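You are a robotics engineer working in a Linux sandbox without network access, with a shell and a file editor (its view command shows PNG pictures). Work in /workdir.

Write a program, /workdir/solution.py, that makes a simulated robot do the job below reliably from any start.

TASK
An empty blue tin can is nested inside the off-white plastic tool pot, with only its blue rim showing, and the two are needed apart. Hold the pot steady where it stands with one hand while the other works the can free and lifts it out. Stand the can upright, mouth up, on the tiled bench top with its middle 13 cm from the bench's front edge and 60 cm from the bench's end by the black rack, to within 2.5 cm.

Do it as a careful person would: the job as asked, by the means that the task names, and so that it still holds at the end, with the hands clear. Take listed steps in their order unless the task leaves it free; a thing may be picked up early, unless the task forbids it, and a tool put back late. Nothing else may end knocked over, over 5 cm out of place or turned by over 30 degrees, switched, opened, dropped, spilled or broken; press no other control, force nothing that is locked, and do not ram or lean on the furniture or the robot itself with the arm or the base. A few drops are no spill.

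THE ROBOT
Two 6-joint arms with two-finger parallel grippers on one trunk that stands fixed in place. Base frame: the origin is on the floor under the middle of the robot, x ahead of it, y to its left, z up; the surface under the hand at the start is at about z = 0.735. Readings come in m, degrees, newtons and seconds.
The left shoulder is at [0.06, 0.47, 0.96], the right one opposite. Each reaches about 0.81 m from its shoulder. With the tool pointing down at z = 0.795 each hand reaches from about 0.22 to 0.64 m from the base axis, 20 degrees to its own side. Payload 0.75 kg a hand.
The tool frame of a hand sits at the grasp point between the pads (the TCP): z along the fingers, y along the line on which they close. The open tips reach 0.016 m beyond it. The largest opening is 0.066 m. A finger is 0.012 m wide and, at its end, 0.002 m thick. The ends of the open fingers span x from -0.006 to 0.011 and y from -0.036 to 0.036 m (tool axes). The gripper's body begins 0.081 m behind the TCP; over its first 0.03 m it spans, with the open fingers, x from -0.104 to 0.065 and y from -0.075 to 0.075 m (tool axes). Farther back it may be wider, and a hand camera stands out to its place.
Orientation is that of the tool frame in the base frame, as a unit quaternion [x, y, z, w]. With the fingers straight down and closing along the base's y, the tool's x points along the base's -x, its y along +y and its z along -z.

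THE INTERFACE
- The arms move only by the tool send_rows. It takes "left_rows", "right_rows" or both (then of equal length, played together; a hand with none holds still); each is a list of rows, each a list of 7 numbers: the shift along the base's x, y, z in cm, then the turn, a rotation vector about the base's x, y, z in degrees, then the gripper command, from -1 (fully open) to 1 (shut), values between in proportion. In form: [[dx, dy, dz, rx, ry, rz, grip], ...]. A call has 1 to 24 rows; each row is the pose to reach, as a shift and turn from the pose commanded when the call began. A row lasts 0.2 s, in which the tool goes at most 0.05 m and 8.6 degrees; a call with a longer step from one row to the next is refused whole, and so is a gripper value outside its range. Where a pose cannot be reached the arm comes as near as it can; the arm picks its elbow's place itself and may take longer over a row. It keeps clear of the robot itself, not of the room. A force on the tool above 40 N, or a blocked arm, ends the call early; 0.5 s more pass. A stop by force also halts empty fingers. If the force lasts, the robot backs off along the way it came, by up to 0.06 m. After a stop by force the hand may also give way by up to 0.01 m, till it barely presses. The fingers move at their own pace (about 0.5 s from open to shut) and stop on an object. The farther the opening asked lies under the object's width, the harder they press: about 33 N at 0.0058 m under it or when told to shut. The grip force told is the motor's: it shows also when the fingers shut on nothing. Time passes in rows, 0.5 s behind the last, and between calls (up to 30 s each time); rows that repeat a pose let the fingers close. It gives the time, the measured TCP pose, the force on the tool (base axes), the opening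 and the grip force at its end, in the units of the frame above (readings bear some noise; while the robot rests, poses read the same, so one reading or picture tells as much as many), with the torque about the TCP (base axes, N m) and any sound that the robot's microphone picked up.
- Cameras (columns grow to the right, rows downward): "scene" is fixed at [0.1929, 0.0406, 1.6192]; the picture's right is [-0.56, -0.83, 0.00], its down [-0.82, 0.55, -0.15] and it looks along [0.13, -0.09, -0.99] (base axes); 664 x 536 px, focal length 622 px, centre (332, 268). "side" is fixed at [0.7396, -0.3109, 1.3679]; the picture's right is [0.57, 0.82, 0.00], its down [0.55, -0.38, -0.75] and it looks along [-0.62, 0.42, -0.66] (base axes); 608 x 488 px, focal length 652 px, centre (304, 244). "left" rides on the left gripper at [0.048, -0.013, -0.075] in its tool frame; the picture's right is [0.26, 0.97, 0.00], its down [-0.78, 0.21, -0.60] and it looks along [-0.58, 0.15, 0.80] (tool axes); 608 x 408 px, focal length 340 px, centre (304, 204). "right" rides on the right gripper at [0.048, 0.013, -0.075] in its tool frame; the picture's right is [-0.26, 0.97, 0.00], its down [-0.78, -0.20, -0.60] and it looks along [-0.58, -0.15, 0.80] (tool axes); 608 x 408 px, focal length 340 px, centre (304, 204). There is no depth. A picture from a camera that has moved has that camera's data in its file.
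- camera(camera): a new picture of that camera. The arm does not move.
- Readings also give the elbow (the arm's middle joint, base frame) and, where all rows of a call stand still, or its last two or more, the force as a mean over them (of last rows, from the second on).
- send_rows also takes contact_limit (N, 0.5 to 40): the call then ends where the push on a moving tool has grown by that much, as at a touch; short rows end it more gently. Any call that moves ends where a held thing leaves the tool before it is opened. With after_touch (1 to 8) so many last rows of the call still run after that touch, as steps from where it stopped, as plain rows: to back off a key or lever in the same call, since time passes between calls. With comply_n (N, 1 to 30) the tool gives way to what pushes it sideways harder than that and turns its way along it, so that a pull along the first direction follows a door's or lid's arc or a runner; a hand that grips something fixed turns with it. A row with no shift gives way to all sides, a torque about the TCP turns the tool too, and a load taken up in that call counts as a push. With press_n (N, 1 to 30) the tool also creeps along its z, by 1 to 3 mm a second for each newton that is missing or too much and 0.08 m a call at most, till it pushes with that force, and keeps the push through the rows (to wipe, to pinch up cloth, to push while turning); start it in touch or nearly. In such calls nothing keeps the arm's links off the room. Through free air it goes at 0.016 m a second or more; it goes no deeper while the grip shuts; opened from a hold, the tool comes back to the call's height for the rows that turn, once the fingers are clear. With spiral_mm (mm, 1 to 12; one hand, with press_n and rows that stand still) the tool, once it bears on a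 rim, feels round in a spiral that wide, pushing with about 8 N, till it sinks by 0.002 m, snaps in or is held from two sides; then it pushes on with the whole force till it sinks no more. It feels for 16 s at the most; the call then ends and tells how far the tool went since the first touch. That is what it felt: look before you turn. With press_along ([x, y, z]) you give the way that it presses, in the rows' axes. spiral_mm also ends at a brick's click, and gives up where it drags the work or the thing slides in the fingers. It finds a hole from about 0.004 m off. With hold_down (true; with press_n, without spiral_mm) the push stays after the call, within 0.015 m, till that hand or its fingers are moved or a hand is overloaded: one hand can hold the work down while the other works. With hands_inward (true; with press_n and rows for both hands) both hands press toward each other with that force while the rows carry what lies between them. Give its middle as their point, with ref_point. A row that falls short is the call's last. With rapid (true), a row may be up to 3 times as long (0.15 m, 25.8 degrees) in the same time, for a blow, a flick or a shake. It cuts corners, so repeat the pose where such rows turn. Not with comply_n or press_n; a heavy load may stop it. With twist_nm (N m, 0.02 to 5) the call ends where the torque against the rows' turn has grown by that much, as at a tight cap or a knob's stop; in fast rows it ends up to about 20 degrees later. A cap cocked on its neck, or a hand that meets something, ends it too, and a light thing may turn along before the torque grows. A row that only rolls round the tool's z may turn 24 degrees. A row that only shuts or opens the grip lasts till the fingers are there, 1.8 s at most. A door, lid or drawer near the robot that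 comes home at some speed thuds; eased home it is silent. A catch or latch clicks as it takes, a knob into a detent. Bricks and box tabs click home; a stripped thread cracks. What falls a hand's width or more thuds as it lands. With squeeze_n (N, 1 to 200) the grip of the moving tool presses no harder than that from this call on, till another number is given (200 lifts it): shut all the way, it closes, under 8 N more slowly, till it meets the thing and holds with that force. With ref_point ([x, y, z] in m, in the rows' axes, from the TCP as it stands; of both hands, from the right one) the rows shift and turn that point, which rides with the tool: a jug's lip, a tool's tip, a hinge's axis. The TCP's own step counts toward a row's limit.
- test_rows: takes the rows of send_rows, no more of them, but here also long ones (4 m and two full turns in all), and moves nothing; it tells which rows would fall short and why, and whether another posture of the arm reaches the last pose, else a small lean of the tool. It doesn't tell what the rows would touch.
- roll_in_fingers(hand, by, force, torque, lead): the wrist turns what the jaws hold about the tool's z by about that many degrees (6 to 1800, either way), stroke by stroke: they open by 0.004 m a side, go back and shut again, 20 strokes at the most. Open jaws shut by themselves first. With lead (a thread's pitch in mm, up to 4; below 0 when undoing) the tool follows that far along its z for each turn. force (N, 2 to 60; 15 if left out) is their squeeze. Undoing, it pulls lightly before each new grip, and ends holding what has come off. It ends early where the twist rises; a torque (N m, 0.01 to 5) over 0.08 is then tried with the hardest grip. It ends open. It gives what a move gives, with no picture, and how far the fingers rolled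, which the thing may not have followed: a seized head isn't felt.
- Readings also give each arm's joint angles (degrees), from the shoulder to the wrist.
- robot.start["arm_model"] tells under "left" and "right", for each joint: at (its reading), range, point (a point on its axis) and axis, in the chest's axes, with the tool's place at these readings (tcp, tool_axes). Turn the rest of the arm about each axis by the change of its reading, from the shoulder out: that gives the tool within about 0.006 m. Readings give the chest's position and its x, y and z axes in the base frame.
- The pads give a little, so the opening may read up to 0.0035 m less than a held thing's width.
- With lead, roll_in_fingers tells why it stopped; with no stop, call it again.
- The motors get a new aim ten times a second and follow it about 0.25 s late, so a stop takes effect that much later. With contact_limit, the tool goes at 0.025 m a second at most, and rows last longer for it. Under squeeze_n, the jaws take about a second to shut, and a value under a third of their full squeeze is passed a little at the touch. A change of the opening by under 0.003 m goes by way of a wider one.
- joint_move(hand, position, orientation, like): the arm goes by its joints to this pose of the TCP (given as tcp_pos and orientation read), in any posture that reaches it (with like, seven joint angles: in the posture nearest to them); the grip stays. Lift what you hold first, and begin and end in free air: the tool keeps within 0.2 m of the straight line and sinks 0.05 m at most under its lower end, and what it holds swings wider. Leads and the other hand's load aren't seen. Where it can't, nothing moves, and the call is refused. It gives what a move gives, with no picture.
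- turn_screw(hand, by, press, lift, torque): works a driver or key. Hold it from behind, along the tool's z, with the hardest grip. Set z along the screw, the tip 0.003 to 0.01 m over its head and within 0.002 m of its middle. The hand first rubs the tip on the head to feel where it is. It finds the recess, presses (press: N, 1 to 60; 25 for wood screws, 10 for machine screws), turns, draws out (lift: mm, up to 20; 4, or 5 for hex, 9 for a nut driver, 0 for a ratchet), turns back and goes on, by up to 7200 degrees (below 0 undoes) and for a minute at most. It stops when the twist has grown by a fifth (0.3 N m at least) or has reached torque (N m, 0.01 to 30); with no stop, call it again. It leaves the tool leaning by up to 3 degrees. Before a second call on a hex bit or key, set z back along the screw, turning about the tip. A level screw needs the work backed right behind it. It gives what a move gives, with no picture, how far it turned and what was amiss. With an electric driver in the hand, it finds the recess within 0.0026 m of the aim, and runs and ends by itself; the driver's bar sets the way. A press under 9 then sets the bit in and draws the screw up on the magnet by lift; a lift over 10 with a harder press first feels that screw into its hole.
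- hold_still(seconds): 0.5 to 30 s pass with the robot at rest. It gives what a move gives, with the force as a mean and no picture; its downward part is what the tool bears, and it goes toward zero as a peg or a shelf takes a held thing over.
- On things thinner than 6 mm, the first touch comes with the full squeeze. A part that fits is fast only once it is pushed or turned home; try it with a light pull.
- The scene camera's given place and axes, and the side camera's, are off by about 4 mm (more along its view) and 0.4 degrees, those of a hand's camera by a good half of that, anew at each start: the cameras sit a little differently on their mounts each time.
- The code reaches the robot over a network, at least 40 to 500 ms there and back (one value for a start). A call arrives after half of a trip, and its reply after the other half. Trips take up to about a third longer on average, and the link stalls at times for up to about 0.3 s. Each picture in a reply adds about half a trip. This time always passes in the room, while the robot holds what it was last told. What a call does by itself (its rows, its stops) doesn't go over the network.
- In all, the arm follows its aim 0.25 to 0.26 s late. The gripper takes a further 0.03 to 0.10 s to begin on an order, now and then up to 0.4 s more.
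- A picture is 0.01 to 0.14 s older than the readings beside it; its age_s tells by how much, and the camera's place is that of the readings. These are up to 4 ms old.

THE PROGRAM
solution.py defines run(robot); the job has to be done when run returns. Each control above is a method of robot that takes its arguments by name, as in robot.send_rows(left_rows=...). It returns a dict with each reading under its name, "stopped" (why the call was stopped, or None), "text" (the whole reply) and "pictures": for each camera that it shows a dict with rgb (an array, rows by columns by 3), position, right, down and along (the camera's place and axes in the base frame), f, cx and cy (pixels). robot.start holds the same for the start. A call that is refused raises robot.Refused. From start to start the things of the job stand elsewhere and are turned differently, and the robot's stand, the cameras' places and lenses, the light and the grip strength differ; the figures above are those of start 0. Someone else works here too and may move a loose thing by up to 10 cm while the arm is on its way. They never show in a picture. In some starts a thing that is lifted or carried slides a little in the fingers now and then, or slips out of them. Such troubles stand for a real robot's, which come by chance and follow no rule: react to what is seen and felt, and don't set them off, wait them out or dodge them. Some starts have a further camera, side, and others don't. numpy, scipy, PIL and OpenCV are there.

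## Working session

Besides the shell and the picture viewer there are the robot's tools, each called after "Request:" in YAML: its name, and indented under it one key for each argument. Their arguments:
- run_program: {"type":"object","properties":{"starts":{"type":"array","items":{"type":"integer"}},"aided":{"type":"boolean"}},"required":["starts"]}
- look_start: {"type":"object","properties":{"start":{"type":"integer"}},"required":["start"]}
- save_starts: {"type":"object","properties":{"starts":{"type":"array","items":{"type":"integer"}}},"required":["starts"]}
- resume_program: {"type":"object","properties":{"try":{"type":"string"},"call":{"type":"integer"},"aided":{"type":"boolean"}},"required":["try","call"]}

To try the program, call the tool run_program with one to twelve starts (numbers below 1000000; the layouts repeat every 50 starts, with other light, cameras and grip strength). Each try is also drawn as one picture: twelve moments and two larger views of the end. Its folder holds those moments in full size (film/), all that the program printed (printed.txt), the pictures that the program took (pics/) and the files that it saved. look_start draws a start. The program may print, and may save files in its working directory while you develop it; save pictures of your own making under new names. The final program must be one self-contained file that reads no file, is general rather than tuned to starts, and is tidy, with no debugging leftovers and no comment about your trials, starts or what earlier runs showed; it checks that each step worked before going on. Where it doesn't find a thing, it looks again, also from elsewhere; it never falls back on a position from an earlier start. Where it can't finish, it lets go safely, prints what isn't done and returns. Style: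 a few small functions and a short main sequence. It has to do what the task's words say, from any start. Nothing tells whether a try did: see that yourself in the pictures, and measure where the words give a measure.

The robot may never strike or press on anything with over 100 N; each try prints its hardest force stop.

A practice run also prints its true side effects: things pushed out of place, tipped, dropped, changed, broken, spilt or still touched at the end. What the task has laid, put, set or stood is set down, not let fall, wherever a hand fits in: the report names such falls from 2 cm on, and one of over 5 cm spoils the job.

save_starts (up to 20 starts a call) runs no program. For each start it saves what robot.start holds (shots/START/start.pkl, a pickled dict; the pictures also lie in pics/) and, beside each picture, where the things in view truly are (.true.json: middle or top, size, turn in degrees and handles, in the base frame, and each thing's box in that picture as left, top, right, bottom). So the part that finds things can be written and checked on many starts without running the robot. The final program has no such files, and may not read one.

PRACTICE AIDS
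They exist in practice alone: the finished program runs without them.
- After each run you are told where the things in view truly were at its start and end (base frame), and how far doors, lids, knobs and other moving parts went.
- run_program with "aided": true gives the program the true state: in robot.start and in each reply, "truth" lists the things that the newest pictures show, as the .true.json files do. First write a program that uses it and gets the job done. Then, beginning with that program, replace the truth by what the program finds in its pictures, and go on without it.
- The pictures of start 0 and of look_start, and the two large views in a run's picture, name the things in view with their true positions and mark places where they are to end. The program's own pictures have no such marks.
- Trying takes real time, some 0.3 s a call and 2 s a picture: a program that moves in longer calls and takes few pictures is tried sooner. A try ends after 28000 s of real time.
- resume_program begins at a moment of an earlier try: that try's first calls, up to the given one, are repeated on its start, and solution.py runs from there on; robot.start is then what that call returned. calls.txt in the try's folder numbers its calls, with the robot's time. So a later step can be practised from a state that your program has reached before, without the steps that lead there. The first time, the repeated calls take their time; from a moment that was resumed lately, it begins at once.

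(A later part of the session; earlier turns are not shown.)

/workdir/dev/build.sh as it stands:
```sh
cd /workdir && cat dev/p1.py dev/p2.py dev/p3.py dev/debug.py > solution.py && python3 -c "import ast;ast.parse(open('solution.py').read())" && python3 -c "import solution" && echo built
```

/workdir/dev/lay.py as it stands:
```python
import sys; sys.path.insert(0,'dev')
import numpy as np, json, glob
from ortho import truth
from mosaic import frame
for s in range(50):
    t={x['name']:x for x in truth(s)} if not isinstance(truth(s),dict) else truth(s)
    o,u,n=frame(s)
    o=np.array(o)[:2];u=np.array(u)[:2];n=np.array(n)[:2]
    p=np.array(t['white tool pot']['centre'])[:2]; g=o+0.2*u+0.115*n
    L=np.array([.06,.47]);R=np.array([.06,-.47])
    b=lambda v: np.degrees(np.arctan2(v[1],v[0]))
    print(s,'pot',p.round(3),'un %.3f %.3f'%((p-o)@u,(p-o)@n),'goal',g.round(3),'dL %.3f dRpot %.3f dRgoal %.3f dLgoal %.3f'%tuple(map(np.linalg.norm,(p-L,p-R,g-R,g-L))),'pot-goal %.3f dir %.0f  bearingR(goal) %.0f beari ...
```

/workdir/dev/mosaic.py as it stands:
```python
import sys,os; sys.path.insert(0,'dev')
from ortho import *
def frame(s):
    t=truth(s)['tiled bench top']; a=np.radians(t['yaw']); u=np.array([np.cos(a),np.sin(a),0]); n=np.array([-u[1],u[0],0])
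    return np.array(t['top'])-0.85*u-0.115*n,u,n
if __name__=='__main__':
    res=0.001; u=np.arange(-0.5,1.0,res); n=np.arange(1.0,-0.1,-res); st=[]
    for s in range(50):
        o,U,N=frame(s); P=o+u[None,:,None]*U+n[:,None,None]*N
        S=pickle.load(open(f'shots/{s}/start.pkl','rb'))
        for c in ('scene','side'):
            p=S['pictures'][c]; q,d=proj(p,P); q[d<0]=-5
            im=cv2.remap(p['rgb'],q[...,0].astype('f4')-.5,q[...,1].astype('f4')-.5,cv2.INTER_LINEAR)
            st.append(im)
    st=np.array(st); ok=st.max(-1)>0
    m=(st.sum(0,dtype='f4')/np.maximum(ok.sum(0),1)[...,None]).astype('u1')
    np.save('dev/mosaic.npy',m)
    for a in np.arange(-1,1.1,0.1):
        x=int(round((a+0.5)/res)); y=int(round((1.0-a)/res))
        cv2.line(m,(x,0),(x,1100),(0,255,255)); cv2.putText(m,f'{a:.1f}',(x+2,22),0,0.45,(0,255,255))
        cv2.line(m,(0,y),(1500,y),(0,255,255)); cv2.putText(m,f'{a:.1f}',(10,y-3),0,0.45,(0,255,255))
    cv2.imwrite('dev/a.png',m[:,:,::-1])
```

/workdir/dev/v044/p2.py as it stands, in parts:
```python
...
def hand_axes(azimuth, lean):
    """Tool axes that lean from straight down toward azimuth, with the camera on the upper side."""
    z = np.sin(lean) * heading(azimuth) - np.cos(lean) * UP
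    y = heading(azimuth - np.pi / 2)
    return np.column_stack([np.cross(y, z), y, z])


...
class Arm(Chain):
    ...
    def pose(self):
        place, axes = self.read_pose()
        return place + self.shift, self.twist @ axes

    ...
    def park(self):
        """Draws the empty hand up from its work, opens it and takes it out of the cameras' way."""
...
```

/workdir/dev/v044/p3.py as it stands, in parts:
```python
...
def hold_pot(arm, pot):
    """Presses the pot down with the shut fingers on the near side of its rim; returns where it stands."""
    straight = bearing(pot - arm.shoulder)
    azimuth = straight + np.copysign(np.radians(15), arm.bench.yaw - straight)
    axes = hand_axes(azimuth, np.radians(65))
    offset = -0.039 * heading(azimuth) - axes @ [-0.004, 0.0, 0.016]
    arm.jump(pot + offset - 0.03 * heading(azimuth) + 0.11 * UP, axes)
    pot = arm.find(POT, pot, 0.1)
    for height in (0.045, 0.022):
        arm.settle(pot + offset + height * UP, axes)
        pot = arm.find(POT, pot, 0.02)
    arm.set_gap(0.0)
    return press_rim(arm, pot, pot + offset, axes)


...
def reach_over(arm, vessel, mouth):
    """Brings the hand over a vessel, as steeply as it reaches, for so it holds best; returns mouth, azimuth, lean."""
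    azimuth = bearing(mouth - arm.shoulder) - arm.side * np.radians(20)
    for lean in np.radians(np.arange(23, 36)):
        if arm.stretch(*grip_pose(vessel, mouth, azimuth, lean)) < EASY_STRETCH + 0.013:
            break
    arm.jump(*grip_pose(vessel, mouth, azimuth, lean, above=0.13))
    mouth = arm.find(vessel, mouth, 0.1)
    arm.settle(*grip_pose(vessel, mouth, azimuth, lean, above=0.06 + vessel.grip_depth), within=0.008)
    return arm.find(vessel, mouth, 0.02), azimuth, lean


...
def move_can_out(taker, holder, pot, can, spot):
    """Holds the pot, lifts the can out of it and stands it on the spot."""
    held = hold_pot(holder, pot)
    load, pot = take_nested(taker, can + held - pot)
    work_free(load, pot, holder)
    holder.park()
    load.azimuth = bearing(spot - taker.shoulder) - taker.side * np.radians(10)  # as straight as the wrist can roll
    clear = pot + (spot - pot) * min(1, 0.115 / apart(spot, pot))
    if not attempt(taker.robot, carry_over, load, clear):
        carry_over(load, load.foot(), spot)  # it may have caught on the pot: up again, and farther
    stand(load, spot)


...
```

```bash
cd /workdir; cat dev/press.py; python3 dev/press.py 043 044 | cut -c1-200; python3 dev/lay.py | cut -c1-150
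```

```text
"""Heights and lags of each rim press: python3 dev/press.py NNN..."""
import sys,glob,re
import numpy as np
V=lambda s:np.array(s.split(),float)
for d in sorted(sum((glob.glob(f'runs/{a}_*') for a in sys.argv[1:]),[])):
    T=open(d+'/trace.txt').read().split('\n')
    for i,l in enumerate(T):
        if not l.startswith('PRESS'): continue
        pot=V(re.search(r'find pot \[(.*?)\]',T[i-1]).group(1))
        sh=[V(re.search(r'shift \[(.*?)\]',x).group(1)) for x in T[:i] if ' look ' in x][-2:]
        mv=[]
        for x in T[i-4::-1]:
            m=re.search(r'move \[(.*?)\] err \[(.*?)\].*F \[(.*?)\]',x)
            if not m: break
            mv.insert(0,(V(m.group(1))[2],V(m.group(2))[2],V(m.group(3))[2]))
        z=np.array([a*1000+e for a,e,f in mv]); rel=z+(sh[1]-sh[0])[2]-pot[2]*1000
        print(d[5:],l[6:].rjust(4),'over rim %.1f'%rel[-1],'| heights',' '.join('%.0f'%v for v in z-z[-1]),'| lags',' '.join('%.0f'%e for a,e,f in mv),'| Fz',' '.join('%.0f'%f for a,e,f in mv[-3:]))
043_start135  1.5 over rim 7.8 | heights 14 0 0 0 0 | lags 2 -4 0 4 8 | Fz 6 9 10
043_start29  0.5 over rim 11.3 | heights 9 0 0 0 | lags 1 -0 4 8 | Fz 8 7 11
043_start335  1.0 over rim 6.9 | heights 13 5 1 0 0 | lags 0 1 0 4 8 | Fz 4 6 10
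043_start344  7.0 over rim 8.0 | heights 10 6 8 12 1 1 0 0 | lags -2 -5 -4 0 -3 1 5 8 | Fz -10 -13 3
043_start344  6.0 over rim 8.4 | heights 13 8 11 5 13 1 1 0 | lags 1 0 4 -3 5 2 6 9 | Fz -9 -9 -9
043_start344  5.0 over rim 5.7 | heights 18 10 11 14 9 4 1 1 0 | lags 5 0 1 4 -1 2 4 8 10 | Fz 1 -5 -2
043_start344  5.0 over rim 8.1 | heights 6 10 6 8 8 0 0 0 | lags -5 4 -1 1 1 2 6 9 | Fz -15 8 3
043_start344  1.5 over rim 6.8 | heights 15 11 3 0 0 0 | lags 3 -0 -0 1 5 8 | Fz 4 8 5
043_start35  3.5 over rim 4.7 | heights 15 9 2 0 0 0 | lags -0 2 -1 1 5 8 | Fz 5 7 12
043_start35 -2.5 over rim 4.4 | heights 11 8 1 0 0 | lags -1 0 1 4 8 | Fz 5 9 12
043_start35  0.5 over rim 3.8 | heights 12 7 7 8 1 0 0 | lags -0 -2 -2 -0 0 4 8 | Fz 8 8 9
043_start369  3.5 over rim 10.0 | heights 7 8 0 0 0 | lags -1 -0 0 4 8 | Fz 7 10 12
043_start369 -0.5 over rim 10.4 | heights 6 6 0 0 0 | lags -6 -1 1 5 9 | Fz 7 8 12
043_start379  4.0 over rim 11.0 | heights 11 7 1 0 0 | lags 4 0 2 5 9 | Fz 7 10 9
043_start379 -2.5 over rim 11.8 | heights 1 7 7 0 0 0 | lags -11 -1 -0 1 5 9 | Fz 6 6 9
043_start379  0.0 over rim 11.7 | heights 11 8 -0 -0 0 | lags -1 -1 -0 3 8 | Fz 6 8 9
043_start385  5.0 over rim 7.2 | heights 12 5 0 0 0 | lags -1 1 0 4 8 | Fz 6 6 10
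043_start385 -2.5 over rim 7.3 | heights 10 7 0 0 0 | lags -1 -0 0 4 8 | Fz 6 8 10
043_start385  1.5 over rim 7.0 | heights 13 11 6 0 0 0 | lags 0 2 -2 -0 4 7 | Fz 7 9 9
043_start435 -2.0 over rim 11.5 | heights 7 0 0 0 | lags -0 1 5 9 | Fz 9 10 10
043_start435  0.5 over rim 11.2 | heights 13 10 0 0 0 | lags 0 2 -0 4 7 | Fz 5 8 12
043_start479  0.0 over rim 8.7 | heights 10 1 0 0 0 | lags -1 -1 2 6 10 | Fz 8 8 9
043_start485  3.0 over rim 9.7 | heights 11 3 0 0 0 | lags 1 1 2 6 10 | Fz 6 8 9
043_start485 -2.0 over rim 10.3 | heights 11 5 1 0 0 | lags 0 -2 2 5 9 | Fz 7 7 9
043_start485 -2.0 over rim 9.4 | heights 12 7 0 0 0 | lags 0 -1 0 4 8 | Fz 7 7 7
043_start494  0.5 over rim 11.2 | heights 4 13 6 0 0 0 | lags -3 6 -1 2 6 9 | Fz -13 6 0
044_start135  2.0 over rim 7.4 | heights 11 4 1 0 0 | lags -0 1 1 5 9 | Fz 5 6 10
044_start135  0.5 over rim 7.6 | heights 16 7 2 0 0 | lags 4 -1 2 4 8 | Fz 5 9 9
044_start29 -0.0 over rim 11.0 | heights 6 0 0 0 | lags -2 0 4 8 | Fz 6 8 8
044_start303  1.0 over rim 6.2 | heights 14 6 -0 -0 0 | lags 2 2 -0 4 8 | Fz 4 10 9
044_start335  2.0 over rim 8.3 | heights 15 4 0 0 0 | lags 3 -0 0 4 8 | Fz 6 9 10
044_start335 -3.0 over rim 8.3 | heights 7 7 1 -0 0 | lags -4 -1 2 4 8 | Fz 4 8 8
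044_start335  0.5 over rim 8.0 | heights 12 10 2 0 0 | lags -0 2 1 4 7 | Fz 5 6 8
044_start344 -2.0 over rim 7.6 | heights 15 12 16 0 3 -0 -1 0 | lags 4 0 12 0 8 8 12 16 | Fz 6 3 4
044_start344  0.5 over rim 6.4 | heights 12 1 7 6 0 0 0 | lags -0 -7 -1 6 4 8 12 | Fz 8 8 5
044_start35  2.0 over rim 4.4 | heights 17 10 3 0 0 0 | lags 1 2 -0 1 4 8 | Fz 6 9 9
044_start35 -3.0 over rim 4.1 | heights 12 6 2 1 0 | lags 0 -2 2 5 8 | Fz 6 8 8
044_start35  0.5 over rim 4.0 | heights 12 8 0 0 0 | lags 0 -1 0 4 8 | Fz 8 7 12
044_start379  3.0 over rim 11.3 | heights 10 7 1 0 0 | lags 2 -0 1 5 9 | Fz 6 8 10
044_start379 -2.0 over rim 11.9 | heights 2 4 10 10 8 2 -0 0 | lags -10 -3 3 2 1 2 4 9 | Fz 5 7 9
044_start379 -2.0 over rim 12.0 | heights 11 6 5 1 0 0 | lags -1 -2 5 5 8 12 | Fz 5 7 7
044_start385  5.0 over rim 7.4 | heights 12 4 0 0 0 | lags -0 0 0 4 8 | Fz 5 7 11
044_start385 -2.0 over rim 7.6 | heights 10 6 0 0 0 | lags -2 -2 0 4 8 | Fz 7 5 11
044_start435 -3.0 over rim 11.9 | heights 5 0 0 0 | lags -2 1 5 9 | Fz 8 9 9
044_start435  1.0 over rim 11.2 | heights 12 9 0 0 0 | lags -1 0 -0 3 7 | Fz 6 9 12
044_start459 -2.0 over rim 9.5 | heights 8 5 2 0 0 | lags -1 4 6 7 11 | Fz -3 -0 4
044_start495  4.0 over rim 7.4 | heights 9 8 0 0 0 | lags 0 -1 -1 3 7 | Fz 3 9 9
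044_start495 -2.5 over rim 8.0 | heights -0 6 1 -0 0 | lags -12 -2 1 4 8 | Fz 6 4 8
044_start495 -1.0 over rim 8.1 | heights 9 5 6 8 0 0 0 | lags -3 -3 -1 8 5 8 12 | Fz 7 4 10
044_start495  3.0 over rim 7.1 | heights 10 7 2 -0 0 0 | lags 1 -2 0 2 6 10 | Fz 7 9 9
044_start495 -2.0 over rim 7.8 | heights 17 9 -0 -0 0 | lags 5 1 -0 4 8 | Fz 5 11 8
044_start495 -1.0 over rim 7.8 | heights 6 10 11 1 0 0 | lags -6 2 3 1 4 8 | Fz 6 9 11
044_start495  2.0 over rim 8.3 | heights 6 3 0 0 0 | lags -3 2 3 7 11 | Fz 8 6 11
044_start610 -3.5 over rim 11.4 | heights 10 0 0 0 | lags 2 -0 4 8 | Fz 7 8 6
044_start610  0.0 over rim 10.1 | heights 2 7 9 11 2 3 1 1 0 | lags -11 -2 -1 9 4 10 11 16 19 | Fz 12 11 8
0 pot [ 0.438 -0.099] un 0.380 0.055 goal [0.353 0.071] dL 0.683 dRpot 0.530 dRgoal 0.615 dLgoal 0.496 pot-goal 0.190 dir -63  bearingR(goal) 62 beari
1 pot [ 0.434 -0.033] un 0.380 0.049 goal [0.353 0.142] dL 0.627 dRpot 0.575 dRgoal 0.678 dLgoal 0.440 pot-goal 0.192 dir -65  bearingR(goal) 64 beari
2 pot [ 0.523 -0.184] un 0.500 0.104 goal [0.318 0.036] dL 0.801 dRpot 0.544 dRgoal 0.568 dLgoal 0.505 pot-goal 0.300 dir -47  bearingR(goal) 63 beari
3 pot [ 0.613 -0.132] un 0.526 0.105 goal [0.389 0.106] dL 0.817 dRpot 0.648 dRgoal 0.663 dLgoal 0.491 pot-goal 0.326 dir -47  bearingR(goal) 60 beari
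4 pot [ 0.593 -0.112] un 0.498 0.105 goal [0.389 0.106] dL 0.789 dRpot 0.642 dRgoal 0.663 dLgoal 0.491 pot-goal 0.298 dir -47  bearingR(goal) 60 beari
5 pot [ 0.474 -0.064] un 0.380 0.155 goal [0.318 0.036] dL 0.676 dRpot 0.580 dRgoal 0.568 dLgoal 0.505 pot-goal 0.185 dir -33  bearingR(goal) 63 beari
6 pot [ 0.602 -0.192] un 0.562 0.105 goal [0.353 0.071] dL 0.856 dRpot 0.609 dRgoal 0.615 dLgoal 0.496 pot-goal 0.362 dir -47  bearingR(goal) 62 beari
7 pot [ 0.608 -0.127] un 0.519 0.105 goal [0.389 0.106] dL 0.810 dRpot 0.646 dRgoal 0.663 dLgoal 0.491 pot-goal 0.319 dir -47  bearingR(goal) 60 beari
8 pot [ 0.525 -0.012] un 0.380 0.178 goal [0.353 0.071] dL 0.670 dRpot 0.653 dRgoal 0.615 dLgoal 0.496 pot-goal 0.190 dir -26  bearingR(goal) 62 beari
9 pot [ 0.634 -0.224] un 0.557 0.104 goal [0.389 0.036] dL 0.901 dRpot 0.624 dRgoal 0.603 dLgoal 0.545 pot-goal 0.357 dir -47  bearingR(goal) 57 beari
10 pot [ 0.621 -0.211] un 0.538 0.104 goal [0.389 0.036] dL 0.882 dRpot 0.618 dRgoal 0.603 dLgoal 0.545 pot-goal 0.338 dir -47  bearingR(goal) 57 bear
11 pot [ 0.537 -0.198] un 0.520 0.104 goal [0.318 0.036] dL 0.821 dRpot 0.549 dRgoal 0.568 dLgoal 0.505 pot-goal 0.320 dir -47  bearingR(goal) 63 bear
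12 pot [ 0.41  -0.071] un 0.340 0.104 goal [0.318 0.036] dL 0.644 dRpot 0.531 dRgoal 0.568 dLgoal 0.505 pot-goal 0.141 dir -49  bearingR(goal) 63 bear
13 pot [ 0.464 -0.074] un 0.380 0.041 goal [0.389 0.106] dL 0.678 dRpot 0.566 dRgoal 0.663 dLgoal 0.491 pot-goal 0.195 dir -67  bearingR(goal) 60 bear
14 pot [ 0.454 -0.115] un 0.453 0.105 goal [0.282 0.071] dL 0.705 dRpot 0.530 dRgoal 0.585 dLgoal 0.457 pot-goal 0.253 dir -47  bearingR(goal) 68 bear
15 pot [ 0.566 -0.156] un 0.511 0.105 goal [0.353 0.071] dL 0.805 dRpot 0.596 dRgoal 0.615 dLgoal 0.496 pot-goal 0.311 dir -47  bearingR(goal) 62 bear
16 pot [ 0.533 -0.194] un 0.514 0.104 goal [0.318 0.036] dL 0.815 dRpot 0.548 dRgoal 0.568 dLgoal 0.505 pot-goal 0.314 dir -47  bearingR(goal) 63 bear
17 pot [ 0.484 -0.073] un 0.444 0.105 goal [0.318 0.107] dL 0.689 dRpot 0.581 dRgoal 0.632 dLgoal 0.446 pot-goal 0.244 dir -47  bearingR(goal) 66 bear
18 pot [ 0.522 -0.016] un 0.380 0.173 goal [0.353 0.071] dL 0.671 dRpot 0.648 dRgoal 0.615 dLgoal 0.496 pot-goal 0.190 dir -27  bearingR(goal) 62 bear
19 pot [ 0.414 -0.052] un 0.380 0.021 goal [0.353 0.142] dL 0.631 dRpot 0.548 dRgoal 0.678 dLgoal 0.440 pot-goal 0.203 dir -73  bearingR(goal) 64 bear
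20 pot [ 0.45 -0.04] un 0.347 0.105 goal [0.353 0.071] dL 0.642 dRpot 0.581 dRgoal 0.615 dLgoal 0.496 pot-goal 0.147 dir -49  bearingR(goal) 62 bearin
21 pot [ 0.511 -0.1  ] un 0.432 0.106 goal [0.353 0.071] dL 0.727 dRpot 0.583 dRgoal 0.615 dLgoal 0.496 pot-goal 0.232 dir -47  bearingR(goal) 62 bear
22 pot [ 0.451 -0.112] un 0.348 0.105 goal [ 0.353 -0.   ] dL 0.701 dRpot 0.530 dRgoal 0.554 dLgoal 0.554 pot-goal 0.148 dir -49  bearingR(goal) 58 be
23 pot [ 0.539 -0.069] un 0.380 0.147 goal [0.389 0.036] dL 0.721 dRpot 0.625 dRgoal 0.603 dLgoal 0.545 pot-goal 0.183 dir -35  bearingR(goal) 57 bear
24 pot [ 0.485 -0.075] un 0.446 0.105 goal [0.318 0.106] dL 0.691 dRpot 0.580 dRgoal 0.631 dLgoal 0.447 pot-goal 0.246 dir -47  bearingR(goal) 66 bear
25 pot [ 0.433 -0.023] un 0.322 0.105 goal [0.353 0.071] dL 0.618 dRpot 0.582 dRgoal 0.615 dLgoal 0.496 pot-goal 0.123 dir -50  bearingR(goal) 62 bear
26 pot [ 0.508 -0.169] un 0.479 0.104 goal [0.318 0.036] dL 0.780 dRpot 0.540 dRgoal 0.568 dLgoal 0.505 pot-goal 0.279 dir -47  bearingR(goal) 63 bear
27 pot [ 0.604 -0.194] un 0.514 0.104 goal [0.389 0.036] dL 0.858 dRpot 0.610 dRgoal 0.603 dLgoal 0.545 pot-goal 0.314 dir -47  bearingR(goal) 57 bear
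28 pot [ 0.602 -0.121] un 0.562 0.105 goal [0.353 0.142] dL 0.802 dRpot 0.645 dRgoal 0.678 dLgoal 0.440 pot-goal 0.362 dir -47  bearingR(goal) 64 bear
29 pot [ 0.57  -0.038] un 0.380 0.141 goal [0.424 0.071] dL 0.720 dRpot 0.668 dRgoal 0.652 dLgoal 0.541 pot-goal 0.182 dir -37  bearingR(goal) 56 bear
30 pot [ 0.401 -0.062] un 0.327 0.104 goal [0.318 0.036] dL 0.632 dRpot 0.532 dRgoal 0.568 dLgoal 0.505 pot-goal 0.128 dir -50  bearingR(goal) 63 bear
31 pot [ 0.475 -0.062] un 0.379 0.057 goal [0.389 0.106] dL 0.675 dRpot 0.582 dRgoal 0.663 dLgoal 0.491 pot-goal 0.188 dir -63  bearingR(goal) 60 bear
32 pot [ 0.646 -0.235] un 0.573 0.105 goal [0.389 0.036] dL 0.917 dRpot 0.631 dRgoal 0.603 dLgoal 0.545 pot-goal 0.373 dir -47  bearingR(goal) 57 bear
33 pot [0.526 0.059] un 0.380 0.179 goal [0.353 0.142] dL 0.621 dRpot 0.705 dRgoal 0.678 dLgoal 0.440 pot-goal 0.191 dir -26  bearingR(goal) 64 bearin
34 pot [ 0.536 -0.126] un 0.518 0.104 goal [0.318 0.107] dL 0.763 dRpot 0.587 dRgoal 0.632 dLgoal 0.446 pot-goal 0.319 dir -47  bearingR(goal) 66 bear
35 pot [0.557 0.02 ] un 0.379 0.173 goal [0.389 0.106] dL 0.670 dRpot 0.698 dRgoal 0.663 dLgoal 0.491 pot-goal 0.188 dir -27  bearingR(goal) 60 bearin
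36 pot [ 0.557 -0.147] un 0.498 0.105 goal [0.353 0.071] dL 0.792 dRpot 0.593 dRgoal 0.615 dLgoal 0.496 pot-goal 0.298 dir -47  bearingR(goal) 62 bear
37 pot [ 0.482 -0.056] un 0.380 0.166 goal [0.318 0.036] dL 0.674 dRpot 0.591 dRgoal 0.568 dLgoal 0.505 pot-goal 0.188 dir -29  bearingR(goal) 63 bear
38 pot [ 0.483 -0.002] un 0.293 0.105 goal [0.424 0.071] dL 0.634 dRpot 0.631 dRgoal 0.652 dLgoal 0.541 pot-goal 0.093 dir -51  bearingR(goal) 56 bear
39 pot [0.505 0.038] un 0.380 0.149 goal [0.353 0.142] dL 0.620 dRpot 0.675 dRgoal 0.678 dLgoal 0.440 pot-goal 0.184 dir -34  bearingR(goal) 64 bearin
40 pot [ 0.446 -0.107] un 0.341 0.105 goal [ 0.353 -0.   ] dL 0.694 dRpot 0.530 dRgoal 0.554 dLgoal 0.554 pot-goal 0.141 dir -49  bearingR(goal) 58 be
41 pot [ 0.54  -0.059] un 0.423 0.105 goal [0.389 0.106] dL 0.714 dRpot 0.632 dRgoal 0.663 dLgoal 0.491 pot-goal 0.223 dir -48  bearingR(goal) 60 bear
42 pot [ 0.547 -0.137] un 0.533 0.105 goal [0.318 0.106] dL 0.778 dRpot 0.590 dRgoal 0.631 dLgoal 0.447 pot-goal 0.333 dir -47  bearingR(goal) 66 bear
43 pot [ 0.477 -0.138] un 0.435 0.104 goal [0.318 0.036] dL 0.737 dRpot 0.533 dRgoal 0.568 dLgoal 0.505 pot-goal 0.235 dir -48  bearingR(goal) 63 bear
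44 pot [ 0.649 -0.168] un 0.577 0.105 goal [0.389 0.106] dL 0.868 dRpot 0.662 dRgoal 0.663 dLgoal 0.491 pot-goal 0.377 dir -47  bearingR(goal) 60 bear
45 pot [ 0.643 -0.233] un 0.569 0.104 goal [0.389 0.036] dL 0.913 dRpot 0.629 dRgoal 0.603 dLgoal 0.545 pot-goal 0.369 dir -47  bearingR(goal) 57 bear
46 pot [ 0.312 -0.08 ] un 0.380 0.027 goal [0.4 0.1] dL 0.605 dRpot 0.464 dRgoal 0.664 dLgoal 0.502 pot-goal 0.200 dir -116  bearingR(goal) 59 bearing
47 pot [ 0.533 -0.123] un 0.414 0.104 goal [0.389 0.036] dL 0.759 dRpot 0.587 dRgoal 0.603 dLgoal 0.545 pot-goal 0.214 dir -48  bearingR(goal) 57 bear
48 pot [ 0.312 -0.08 ] un 0.380 0.027 goal [0.4 0.1] dL 0.605 dRpot 0.464 dRgoal 0.664 dLgoal 0.502 pot-goal 0.200 dir -116  bearingR(goal) 59 bearing
49 pot [ 0.533 -0.123] un 0.414 0.104 goal [0.389 0.036] dL 0.759 dRpot 0.587 dRgoal 0.603 dLgoal 0.545 pot-goal 0.214 dir -48  bearingR(goal) 57 bear
```

```bash
cd /workdir; python3 - <<'E'
p=open('dev/p3.py').read()
p=p.replace("axes = hand_axes(azimuth, np.radians(65))","axes = hand_axes(azimuth, np.radians(69))")
p=p.replace("np.arange(23, 36)","np.arange(23, 38)")
p=p.replace("""    holder.park()
    load.azimuth""","""    holder.park()
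    load.lean = min(load.lean + 0.1, np.arccos(-taker.pose()[1][2, 2]))  # the can creeps off fingers that steepen again
    load.azimuth""")
open('dev/p3.py','w').write(p)
E
sh dev/build.sh; grep -n "load.lean" dev/p3.py | awk '{print length($0)}'
```

```text
built
124
```

Request:
run_program:
  starts: [35,135,335,385,435,485,29,379,495,344,303,338]
  aided: true

```text
start 35: the program ran to its end; ended at 192 s after 88 calls; force stops 0; side effects: none; picture: runs/045_start35/film.png
truly, at the start (base frame, m): white tool pot middle [0.557, 0.02, 0.798], turned -45.0 degrees; blue tool can middle [0.561, 0.016, 0.794], turned -45.0 degrees; tiled bench top top [0.849, -0.354, 0.735], turned -45.0 degrees; green carrier bag middle [0.616, 0.244, 0.762]; brown scrap board middle [0.615, 0.276, 0.746], turned -70.0 degrees; yellow scrap board middle [0.686, 0.231, 0.758], turned -13.0 degrees; key scrap board middle [0.686, 0.198, 0.746], turned -35.0 degrees
truly, at the end (base frame, m): white tool pot middle [0.57, 0.019, 0.798], turned -41.0 degrees; blue tool can middle [0.394, 0.102, 0.79], turned -29.0 degrees
RUBS 0.016259799918688422
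Setback: the can slipped off the fingers
Done

start 135: the program ran to its end; ended at 128 s after 68 calls; force stops 0; side effects: none; picture: runs/045_start135/film.png
truly, at the start (base frame, m): white tool pot middle [0.557, 0.02, 0.798], turned -45.0 degrees; blue tool can middle [0.561, 0.016, 0.794], turned -45.0 degrees; tiled bench top top [0.849, -0.354, 0.735], turned -45.0 degrees; green carrier bag middle [0.616, 0.244, 0.762]; brown scrap board middle [0.615, 0.276, 0.746], turned -70.0 degrees; yellow scrap board middle [0.686, 0.231, 0.758], turned -13.0 degrees; key scrap board middle [0.686, 0.198, 0.746], turned -35.0 degrees
truly, at the end (base frame, m): white tool pot middle [0.56, 0.028, 0.798], turned -36.0 degrees; blue tool can middle [0.388, 0.111, 0.79], turned -44.0 degrees; tiled bench top top [0.849, -0.354, 0.735], turned -45.0 degrees; white woven sack middle [0.656, 0.635, 0.846], turned -45.0 degrees
truly, parts that move: long nose pliers handle turns from 0 (shut) to 32 (open) degrees: 0 at the start, 0 to 0 on the way, 0 at the end; cooker power key slides from 0 (shut) to 2 (open) mm: -0 at the start, -0 to -0 on the way, -0 at the end; cooker more key slides from 0 (shut) to 1 (open) mm: -0 at the start, -0 to -0 on the way, -0 at the end; cooker fry key slides from 0 (shut) to 1 (open) mm: -0 at the start, -0 to -0 on the way, -0 at the end; cooker timer key slides from 0 (shut) to 1 (open) mm: -0 at the start, -0 to -0 on the way, -0 at the end
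RUBS 0.02039711181481718
Done

start 335: the program ran to its end; ended at 130 s after 66 calls; force stops 0; side effects: none; picture: runs/045_start335/film.png
truly, at the start (base frame, m): white tool pot middle [0.557, 0.02, 0.798], turned -45.0 degrees; blue tool can middle [0.561, 0.016, 0.794], turned -45.0 degrees; tiled bench top top [0.849, -0.354, 0.735], turned -45.0 degrees; green carrier bag middle [0.616, 0.244, 0.762]; brown scrap board middle [0.615, 0.276, 0.746], turned -70.0 degrees; yellow scrap board middle [0.686, 0.231, 0.758], turned -13.0 degrees; key scrap board middle [0.686, 0.198, 0.746], turned -35.0 degrees; stored circuit board middle [0.745, 0.401, 0.755], turned -48.0 degrees
truly, at the end (base frame, m): white tool pot middle [0.561, 0.02, 0.798], turned -48.0 degrees; blue tool can middle [0.386, 0.108, 0.79], turned -47.0 degrees
Done

start 385: the program ran to its end; ended at 174 s after 79 calls; force stops 0; side effects: none; picture: runs/045_start385/film.png
truly, at the start (base frame, m): white tool pot middle [0.557, 0.02, 0.798], turned -45.0 degrees; blue tool can middle [0.561, 0.016, 0.794], turned -45.0 degrees; tiled bench top top [0.849, -0.354, 0.735], turned -45.0 degrees; green carrier bag middle [0.616, 0.244, 0.762]; brown scrap board middle [0.615, 0.276, 0.746], turned -70.0 degrees; yellow scrap board middle [0.686, 0.231, 0.758], turned -13.0 degrees; key scrap board middle [0.686, 0.198, 0.746], turned -35.0 degrees; cooker less key middle [0.763, 0.397, 0.895], slid to -0.0 (shut 0.0, open 0.001); cooker more key middle [0.78, 0.379, 0.895], slid to -0.0 (shut 0.0, open 0.001); cooker rice key middle [0.797, 0.362, 0.895], slid to -0.0 (shut 0.0, open 0.001); cooker timer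 key middle [0.782, 0.401, 0.895], slid to -0.0 (shut 0.0, open 0.001); cooker soup key middle [0.799, 0.384, 0.895], slid to -0.0 (shut 0.0, open 0.001); stored circuit board middle [0.745, 0.401, 0.755], turned -48.0 degrees
truly, at the end (base frame, m): white tool pot middle [0.561, 0.022, 0.798], turned -42.0 degrees; blue tool can middle [0.388, 0.109, 0.79], turned -48.0 degrees; white woven sack middle [0.656, 0.635, 0.846], turned -45.0 degrees
truly, parts that move: cooker less key slides from 0 (shut) to 1 (open) mm: -0 at the start, -0 to -0 on the way, -0 at the end; cooker more key slides from 0 (shut) to 1 (open) mm: -0 at the start, -0 to -0 on the way, -0 at the end; cooker rice key slides from 0 (shut) to 1 (open) mm: -0 at the start, -0 to -0 on the way, -0 at the end; cooker timer key slides from 0 (shut) to 1 (open) mm: -0 at the start, -0 to -0 on the way, -0 at the end; cooker soup key slides from 0 (shut) to 1 (open) mm: -0 at the start, -0 to -0 on the way, -0 at the end
Done

start 435: the program ran to its end; ended at 139 s after 71 calls; force stops 0; side effects: none; picture: runs/045_start435/film.png
truly, at the start (base frame, m): white tool pot middle [0.557, 0.02, 0.798], turned -45.0 degrees; blue tool can middle [0.561, 0.016, 0.794], turned -45.0 degrees; tiled bench top top [0.849, -0.354, 0.735], turned -45.0 degrees; green carrier bag middle [0.616, 0.244, 0.762]; brown scrap board middle [0.615, 0.276, 0.746], turned -70.0 degrees
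truly, at the end (base frame, m): white tool pot middle [0.561, 0.023, 0.798], turned -39.0 degrees; blue tool can middle [0.389, 0.113, 0.79], turned -46.0 degrees; white woven sack middle [0.656, 0.635, 0.846], turned -45.0 degrees
truly, parts that move: long nose pliers handle turns from 0 (shut) to 32 (open) degrees: 0 at the start, 0 to 0 on the way, 0 at the end
Done

start 485: the program ran to its end; ended at 148 s after 73 calls; force stops 0; side effects: none; picture: runs/045_start485/film.png
truly, at the start (base frame, m): white tool pot middle [0.557, 0.02, 0.798], turned -45.0 degrees; blue tool can middle [0.561, 0.016, 0.794], turned -45.0 degrees; tiled bench top top [0.849, -0.353, 0.735], turned -45.0 degrees; green carrier bag middle [0.616, 0.244, 0.762]; brown scrap board middle [0.615, 0.276, 0.746], turned -70.0 degrees; yellow scrap board middle [0.686, 0.231, 0.758], turned -13.0 degrees; key scrap board middle [0.686, 0.198, 0.746], turned -35.0 degrees
truly, at the end (base frame, m): white tool pot middle [0.562, 0.025, 0.798], turned -41.0 degrees; blue tool can middle [0.39, 0.112, 0.79], turned -47.0 degrees; white woven sack middle [0.656, 0.635, 0.846], turned -45.0 degrees
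truly, parts that move: long nose pliers handle turns from 0 (shut) to 32 (open) degrees: 0 at the start, 0 to 0 on the way, 0 at the end
RUBS 0.016848548426986354
Done

start 29: the program ran to its end; ended at 136 s after 68 calls; force stops 0; side effects: none; picture: runs/045_start29/film.png
truly, at the start (base frame, m): white tool pot middle [0.57, -0.038, 0.798], turned -45.0 degrees; blue tool can middle [0.573, -0.041, 0.794], turned -45.0 degrees; tiled bench top top [0.884, -0.389, 0.735], turned -45.0 degrees; green carrier bag middle [0.651, 0.209, 0.762]; brown scrap board middle [0.651, 0.241, 0.746], turned -70.0 degrees
truly, at the end (base frame, m): white tool pot middle [0.575, -0.041, 0.798], turned -42.0 degrees; blue tool can middle [0.425, 0.074, 0.79], turned -36.0 degrees
RUBS 0.016855643534776754
Done

start 379: the program ran to its end; ended at 126 s after 66 calls; force stops 0; side effects: none; picture: runs/045_start379/film.png
truly, at the start (base frame, m): white tool pot middle [0.57, -0.038, 0.798], turned -45.0 degrees; blue tool can middle [0.573, -0.041, 0.794], turned -45.0 degrees; tiled bench top top [0.884, -0.389, 0.735], turned -45.0 degrees; green carrier bag middle [0.651, 0.209, 0.762]; brown scrap board middle [0.651, 0.241, 0.746], turned -70.0 degrees
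truly, at the end (base frame, m): white tool pot middle [0.573, -0.038, 0.798], turned -44.0 degrees; blue tool can middle [0.426, 0.071, 0.79], turned -37.0 degrees
Done

start 495: the program ran to its end; ended at 233 s after 122 calls; force stops 0; side effects: none; picture: runs/045_start495/film.png
truly, at the start (base frame, m): white tool pot middle [0.643, -0.233, 0.798], turned -45.0 degrees; blue tool can middle [0.647, -0.237, 0.794], turned -45.0 degrees; tiled bench top top [0.849, -0.424, 0.735], turned -45.0 degrees
truly, at the end (base frame, m): white tool pot middle [0.638, -0.24, 0.798], turned -40.0 degrees; blue tool can middle [0.393, 0.036, 0.79], turned -30.0 degrees; white woven sack middle [0.656, 0.564, 0.846], turned -45.0 degrees
truly, parts that move: red clip jaw turns from 0 (shut) to 28 (open) degrees: -0 at the start, -0 to -0 on the way, -0 at the end; black clip jaw turns from 0 (shut) to 28 (open) degrees: -0 at the start, -0 to -0 on the way, -0 at the end; long nose pliers handle turns from 0 (shut) to 32 (open) degrees: 0 at the start, 0 to 0 on the way, 0 at the end
Done

start 344: the program ran to its end; ended at 240 s after 124 calls; force stops 0; side effects: none; picture: runs/045_start344/film.png
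truly, at the start (base frame, m): white tool pot middle [0.649, -0.168, 0.798], turned -45.0 degrees; blue tool can middle [0.653, -0.172, 0.794], turned -45.0 degrees; tiled bench top top [0.849, -0.354, 0.735], turned -45.0 degrees; green carrier bag middle [0.616, 0.244, 0.762]; brown scrap board middle [0.615, 0.276, 0.746], turned -70.0 degrees; key scrap board middle [0.686, 0.198, 0.746], turned -35.0 degrees; yellow scrap board middle [0.686, 0.231, 0.758], turned -13.0 degrees
truly, at the end (base frame, m): white tool pot middle [0.648, -0.175, 0.798], turned -36.0 degrees; blue tool can middle [0.389, 0.102, 0.79], turned -29.0 degrees; tiled bench top top [0.849, -0.354, 0.735], turned -45.0 degrees
truly, parts that move: long nose pliers handle turns from 0 (shut) to 32 (open) degrees: 0 at the start, 0 to 0 on the way, 0 at the end
RUBS 0.015576098570826202
Done

start 303: the program ran to its end; ended at 225 s after 121 calls; force stops 0; side effects: none; picture: runs/045_start303/film.png
truly, at the start (base frame, m): white tool pot middle [0.613, -0.132, 0.798], turned -45.0 degrees; blue tool can middle [0.617, -0.136, 0.794], turned -45.0 degrees; tiled bench top top [0.849, -0.353, 0.735], turned -45.0 degrees; green carrier bag middle [0.616, 0.244, 0.762]; brown scrap board middle [0.615, 0.276, 0.746], turned -70.0 degrees; key scrap board middle [0.686, 0.198, 0.746], turned -35.0 degrees; yellow scrap board middle [0.686, 0.231, 0.758], turned -13.0 degrees
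truly, at the end (base frame, m): white tool pot middle [0.619, -0.124, 0.798], turned -46.0 degrees; blue tool can middle [0.391, 0.106, 0.79], turned -29.0 degrees; white woven sack middle [0.656, 0.635, 0.846], turned -45.0 degrees
Done

start 338: the program ran to its end; ended at 147 s after 75 calls; force stops 1, the hardest at 40 N; side effects: none; picture: runs/045_start338/film.png
truly, at the start (base frame, m): white tool pot middle [0.483, -0.002, 0.798], turned -45.0 degrees; blue tool can middle [0.486, -0.006, 0.794], turned -45.0 degrees; tiled bench top top [0.884, -0.389, 0.735], turned -45.0 degrees
truly, at the end (base frame, m): white tool pot middle [0.492, -0.001, 0.798], turned -42.0 degrees; blue tool can middle [0.429, 0.085, 0.79], turned -44.0 degrees
RUBS 0.02240463356535205
Done
```

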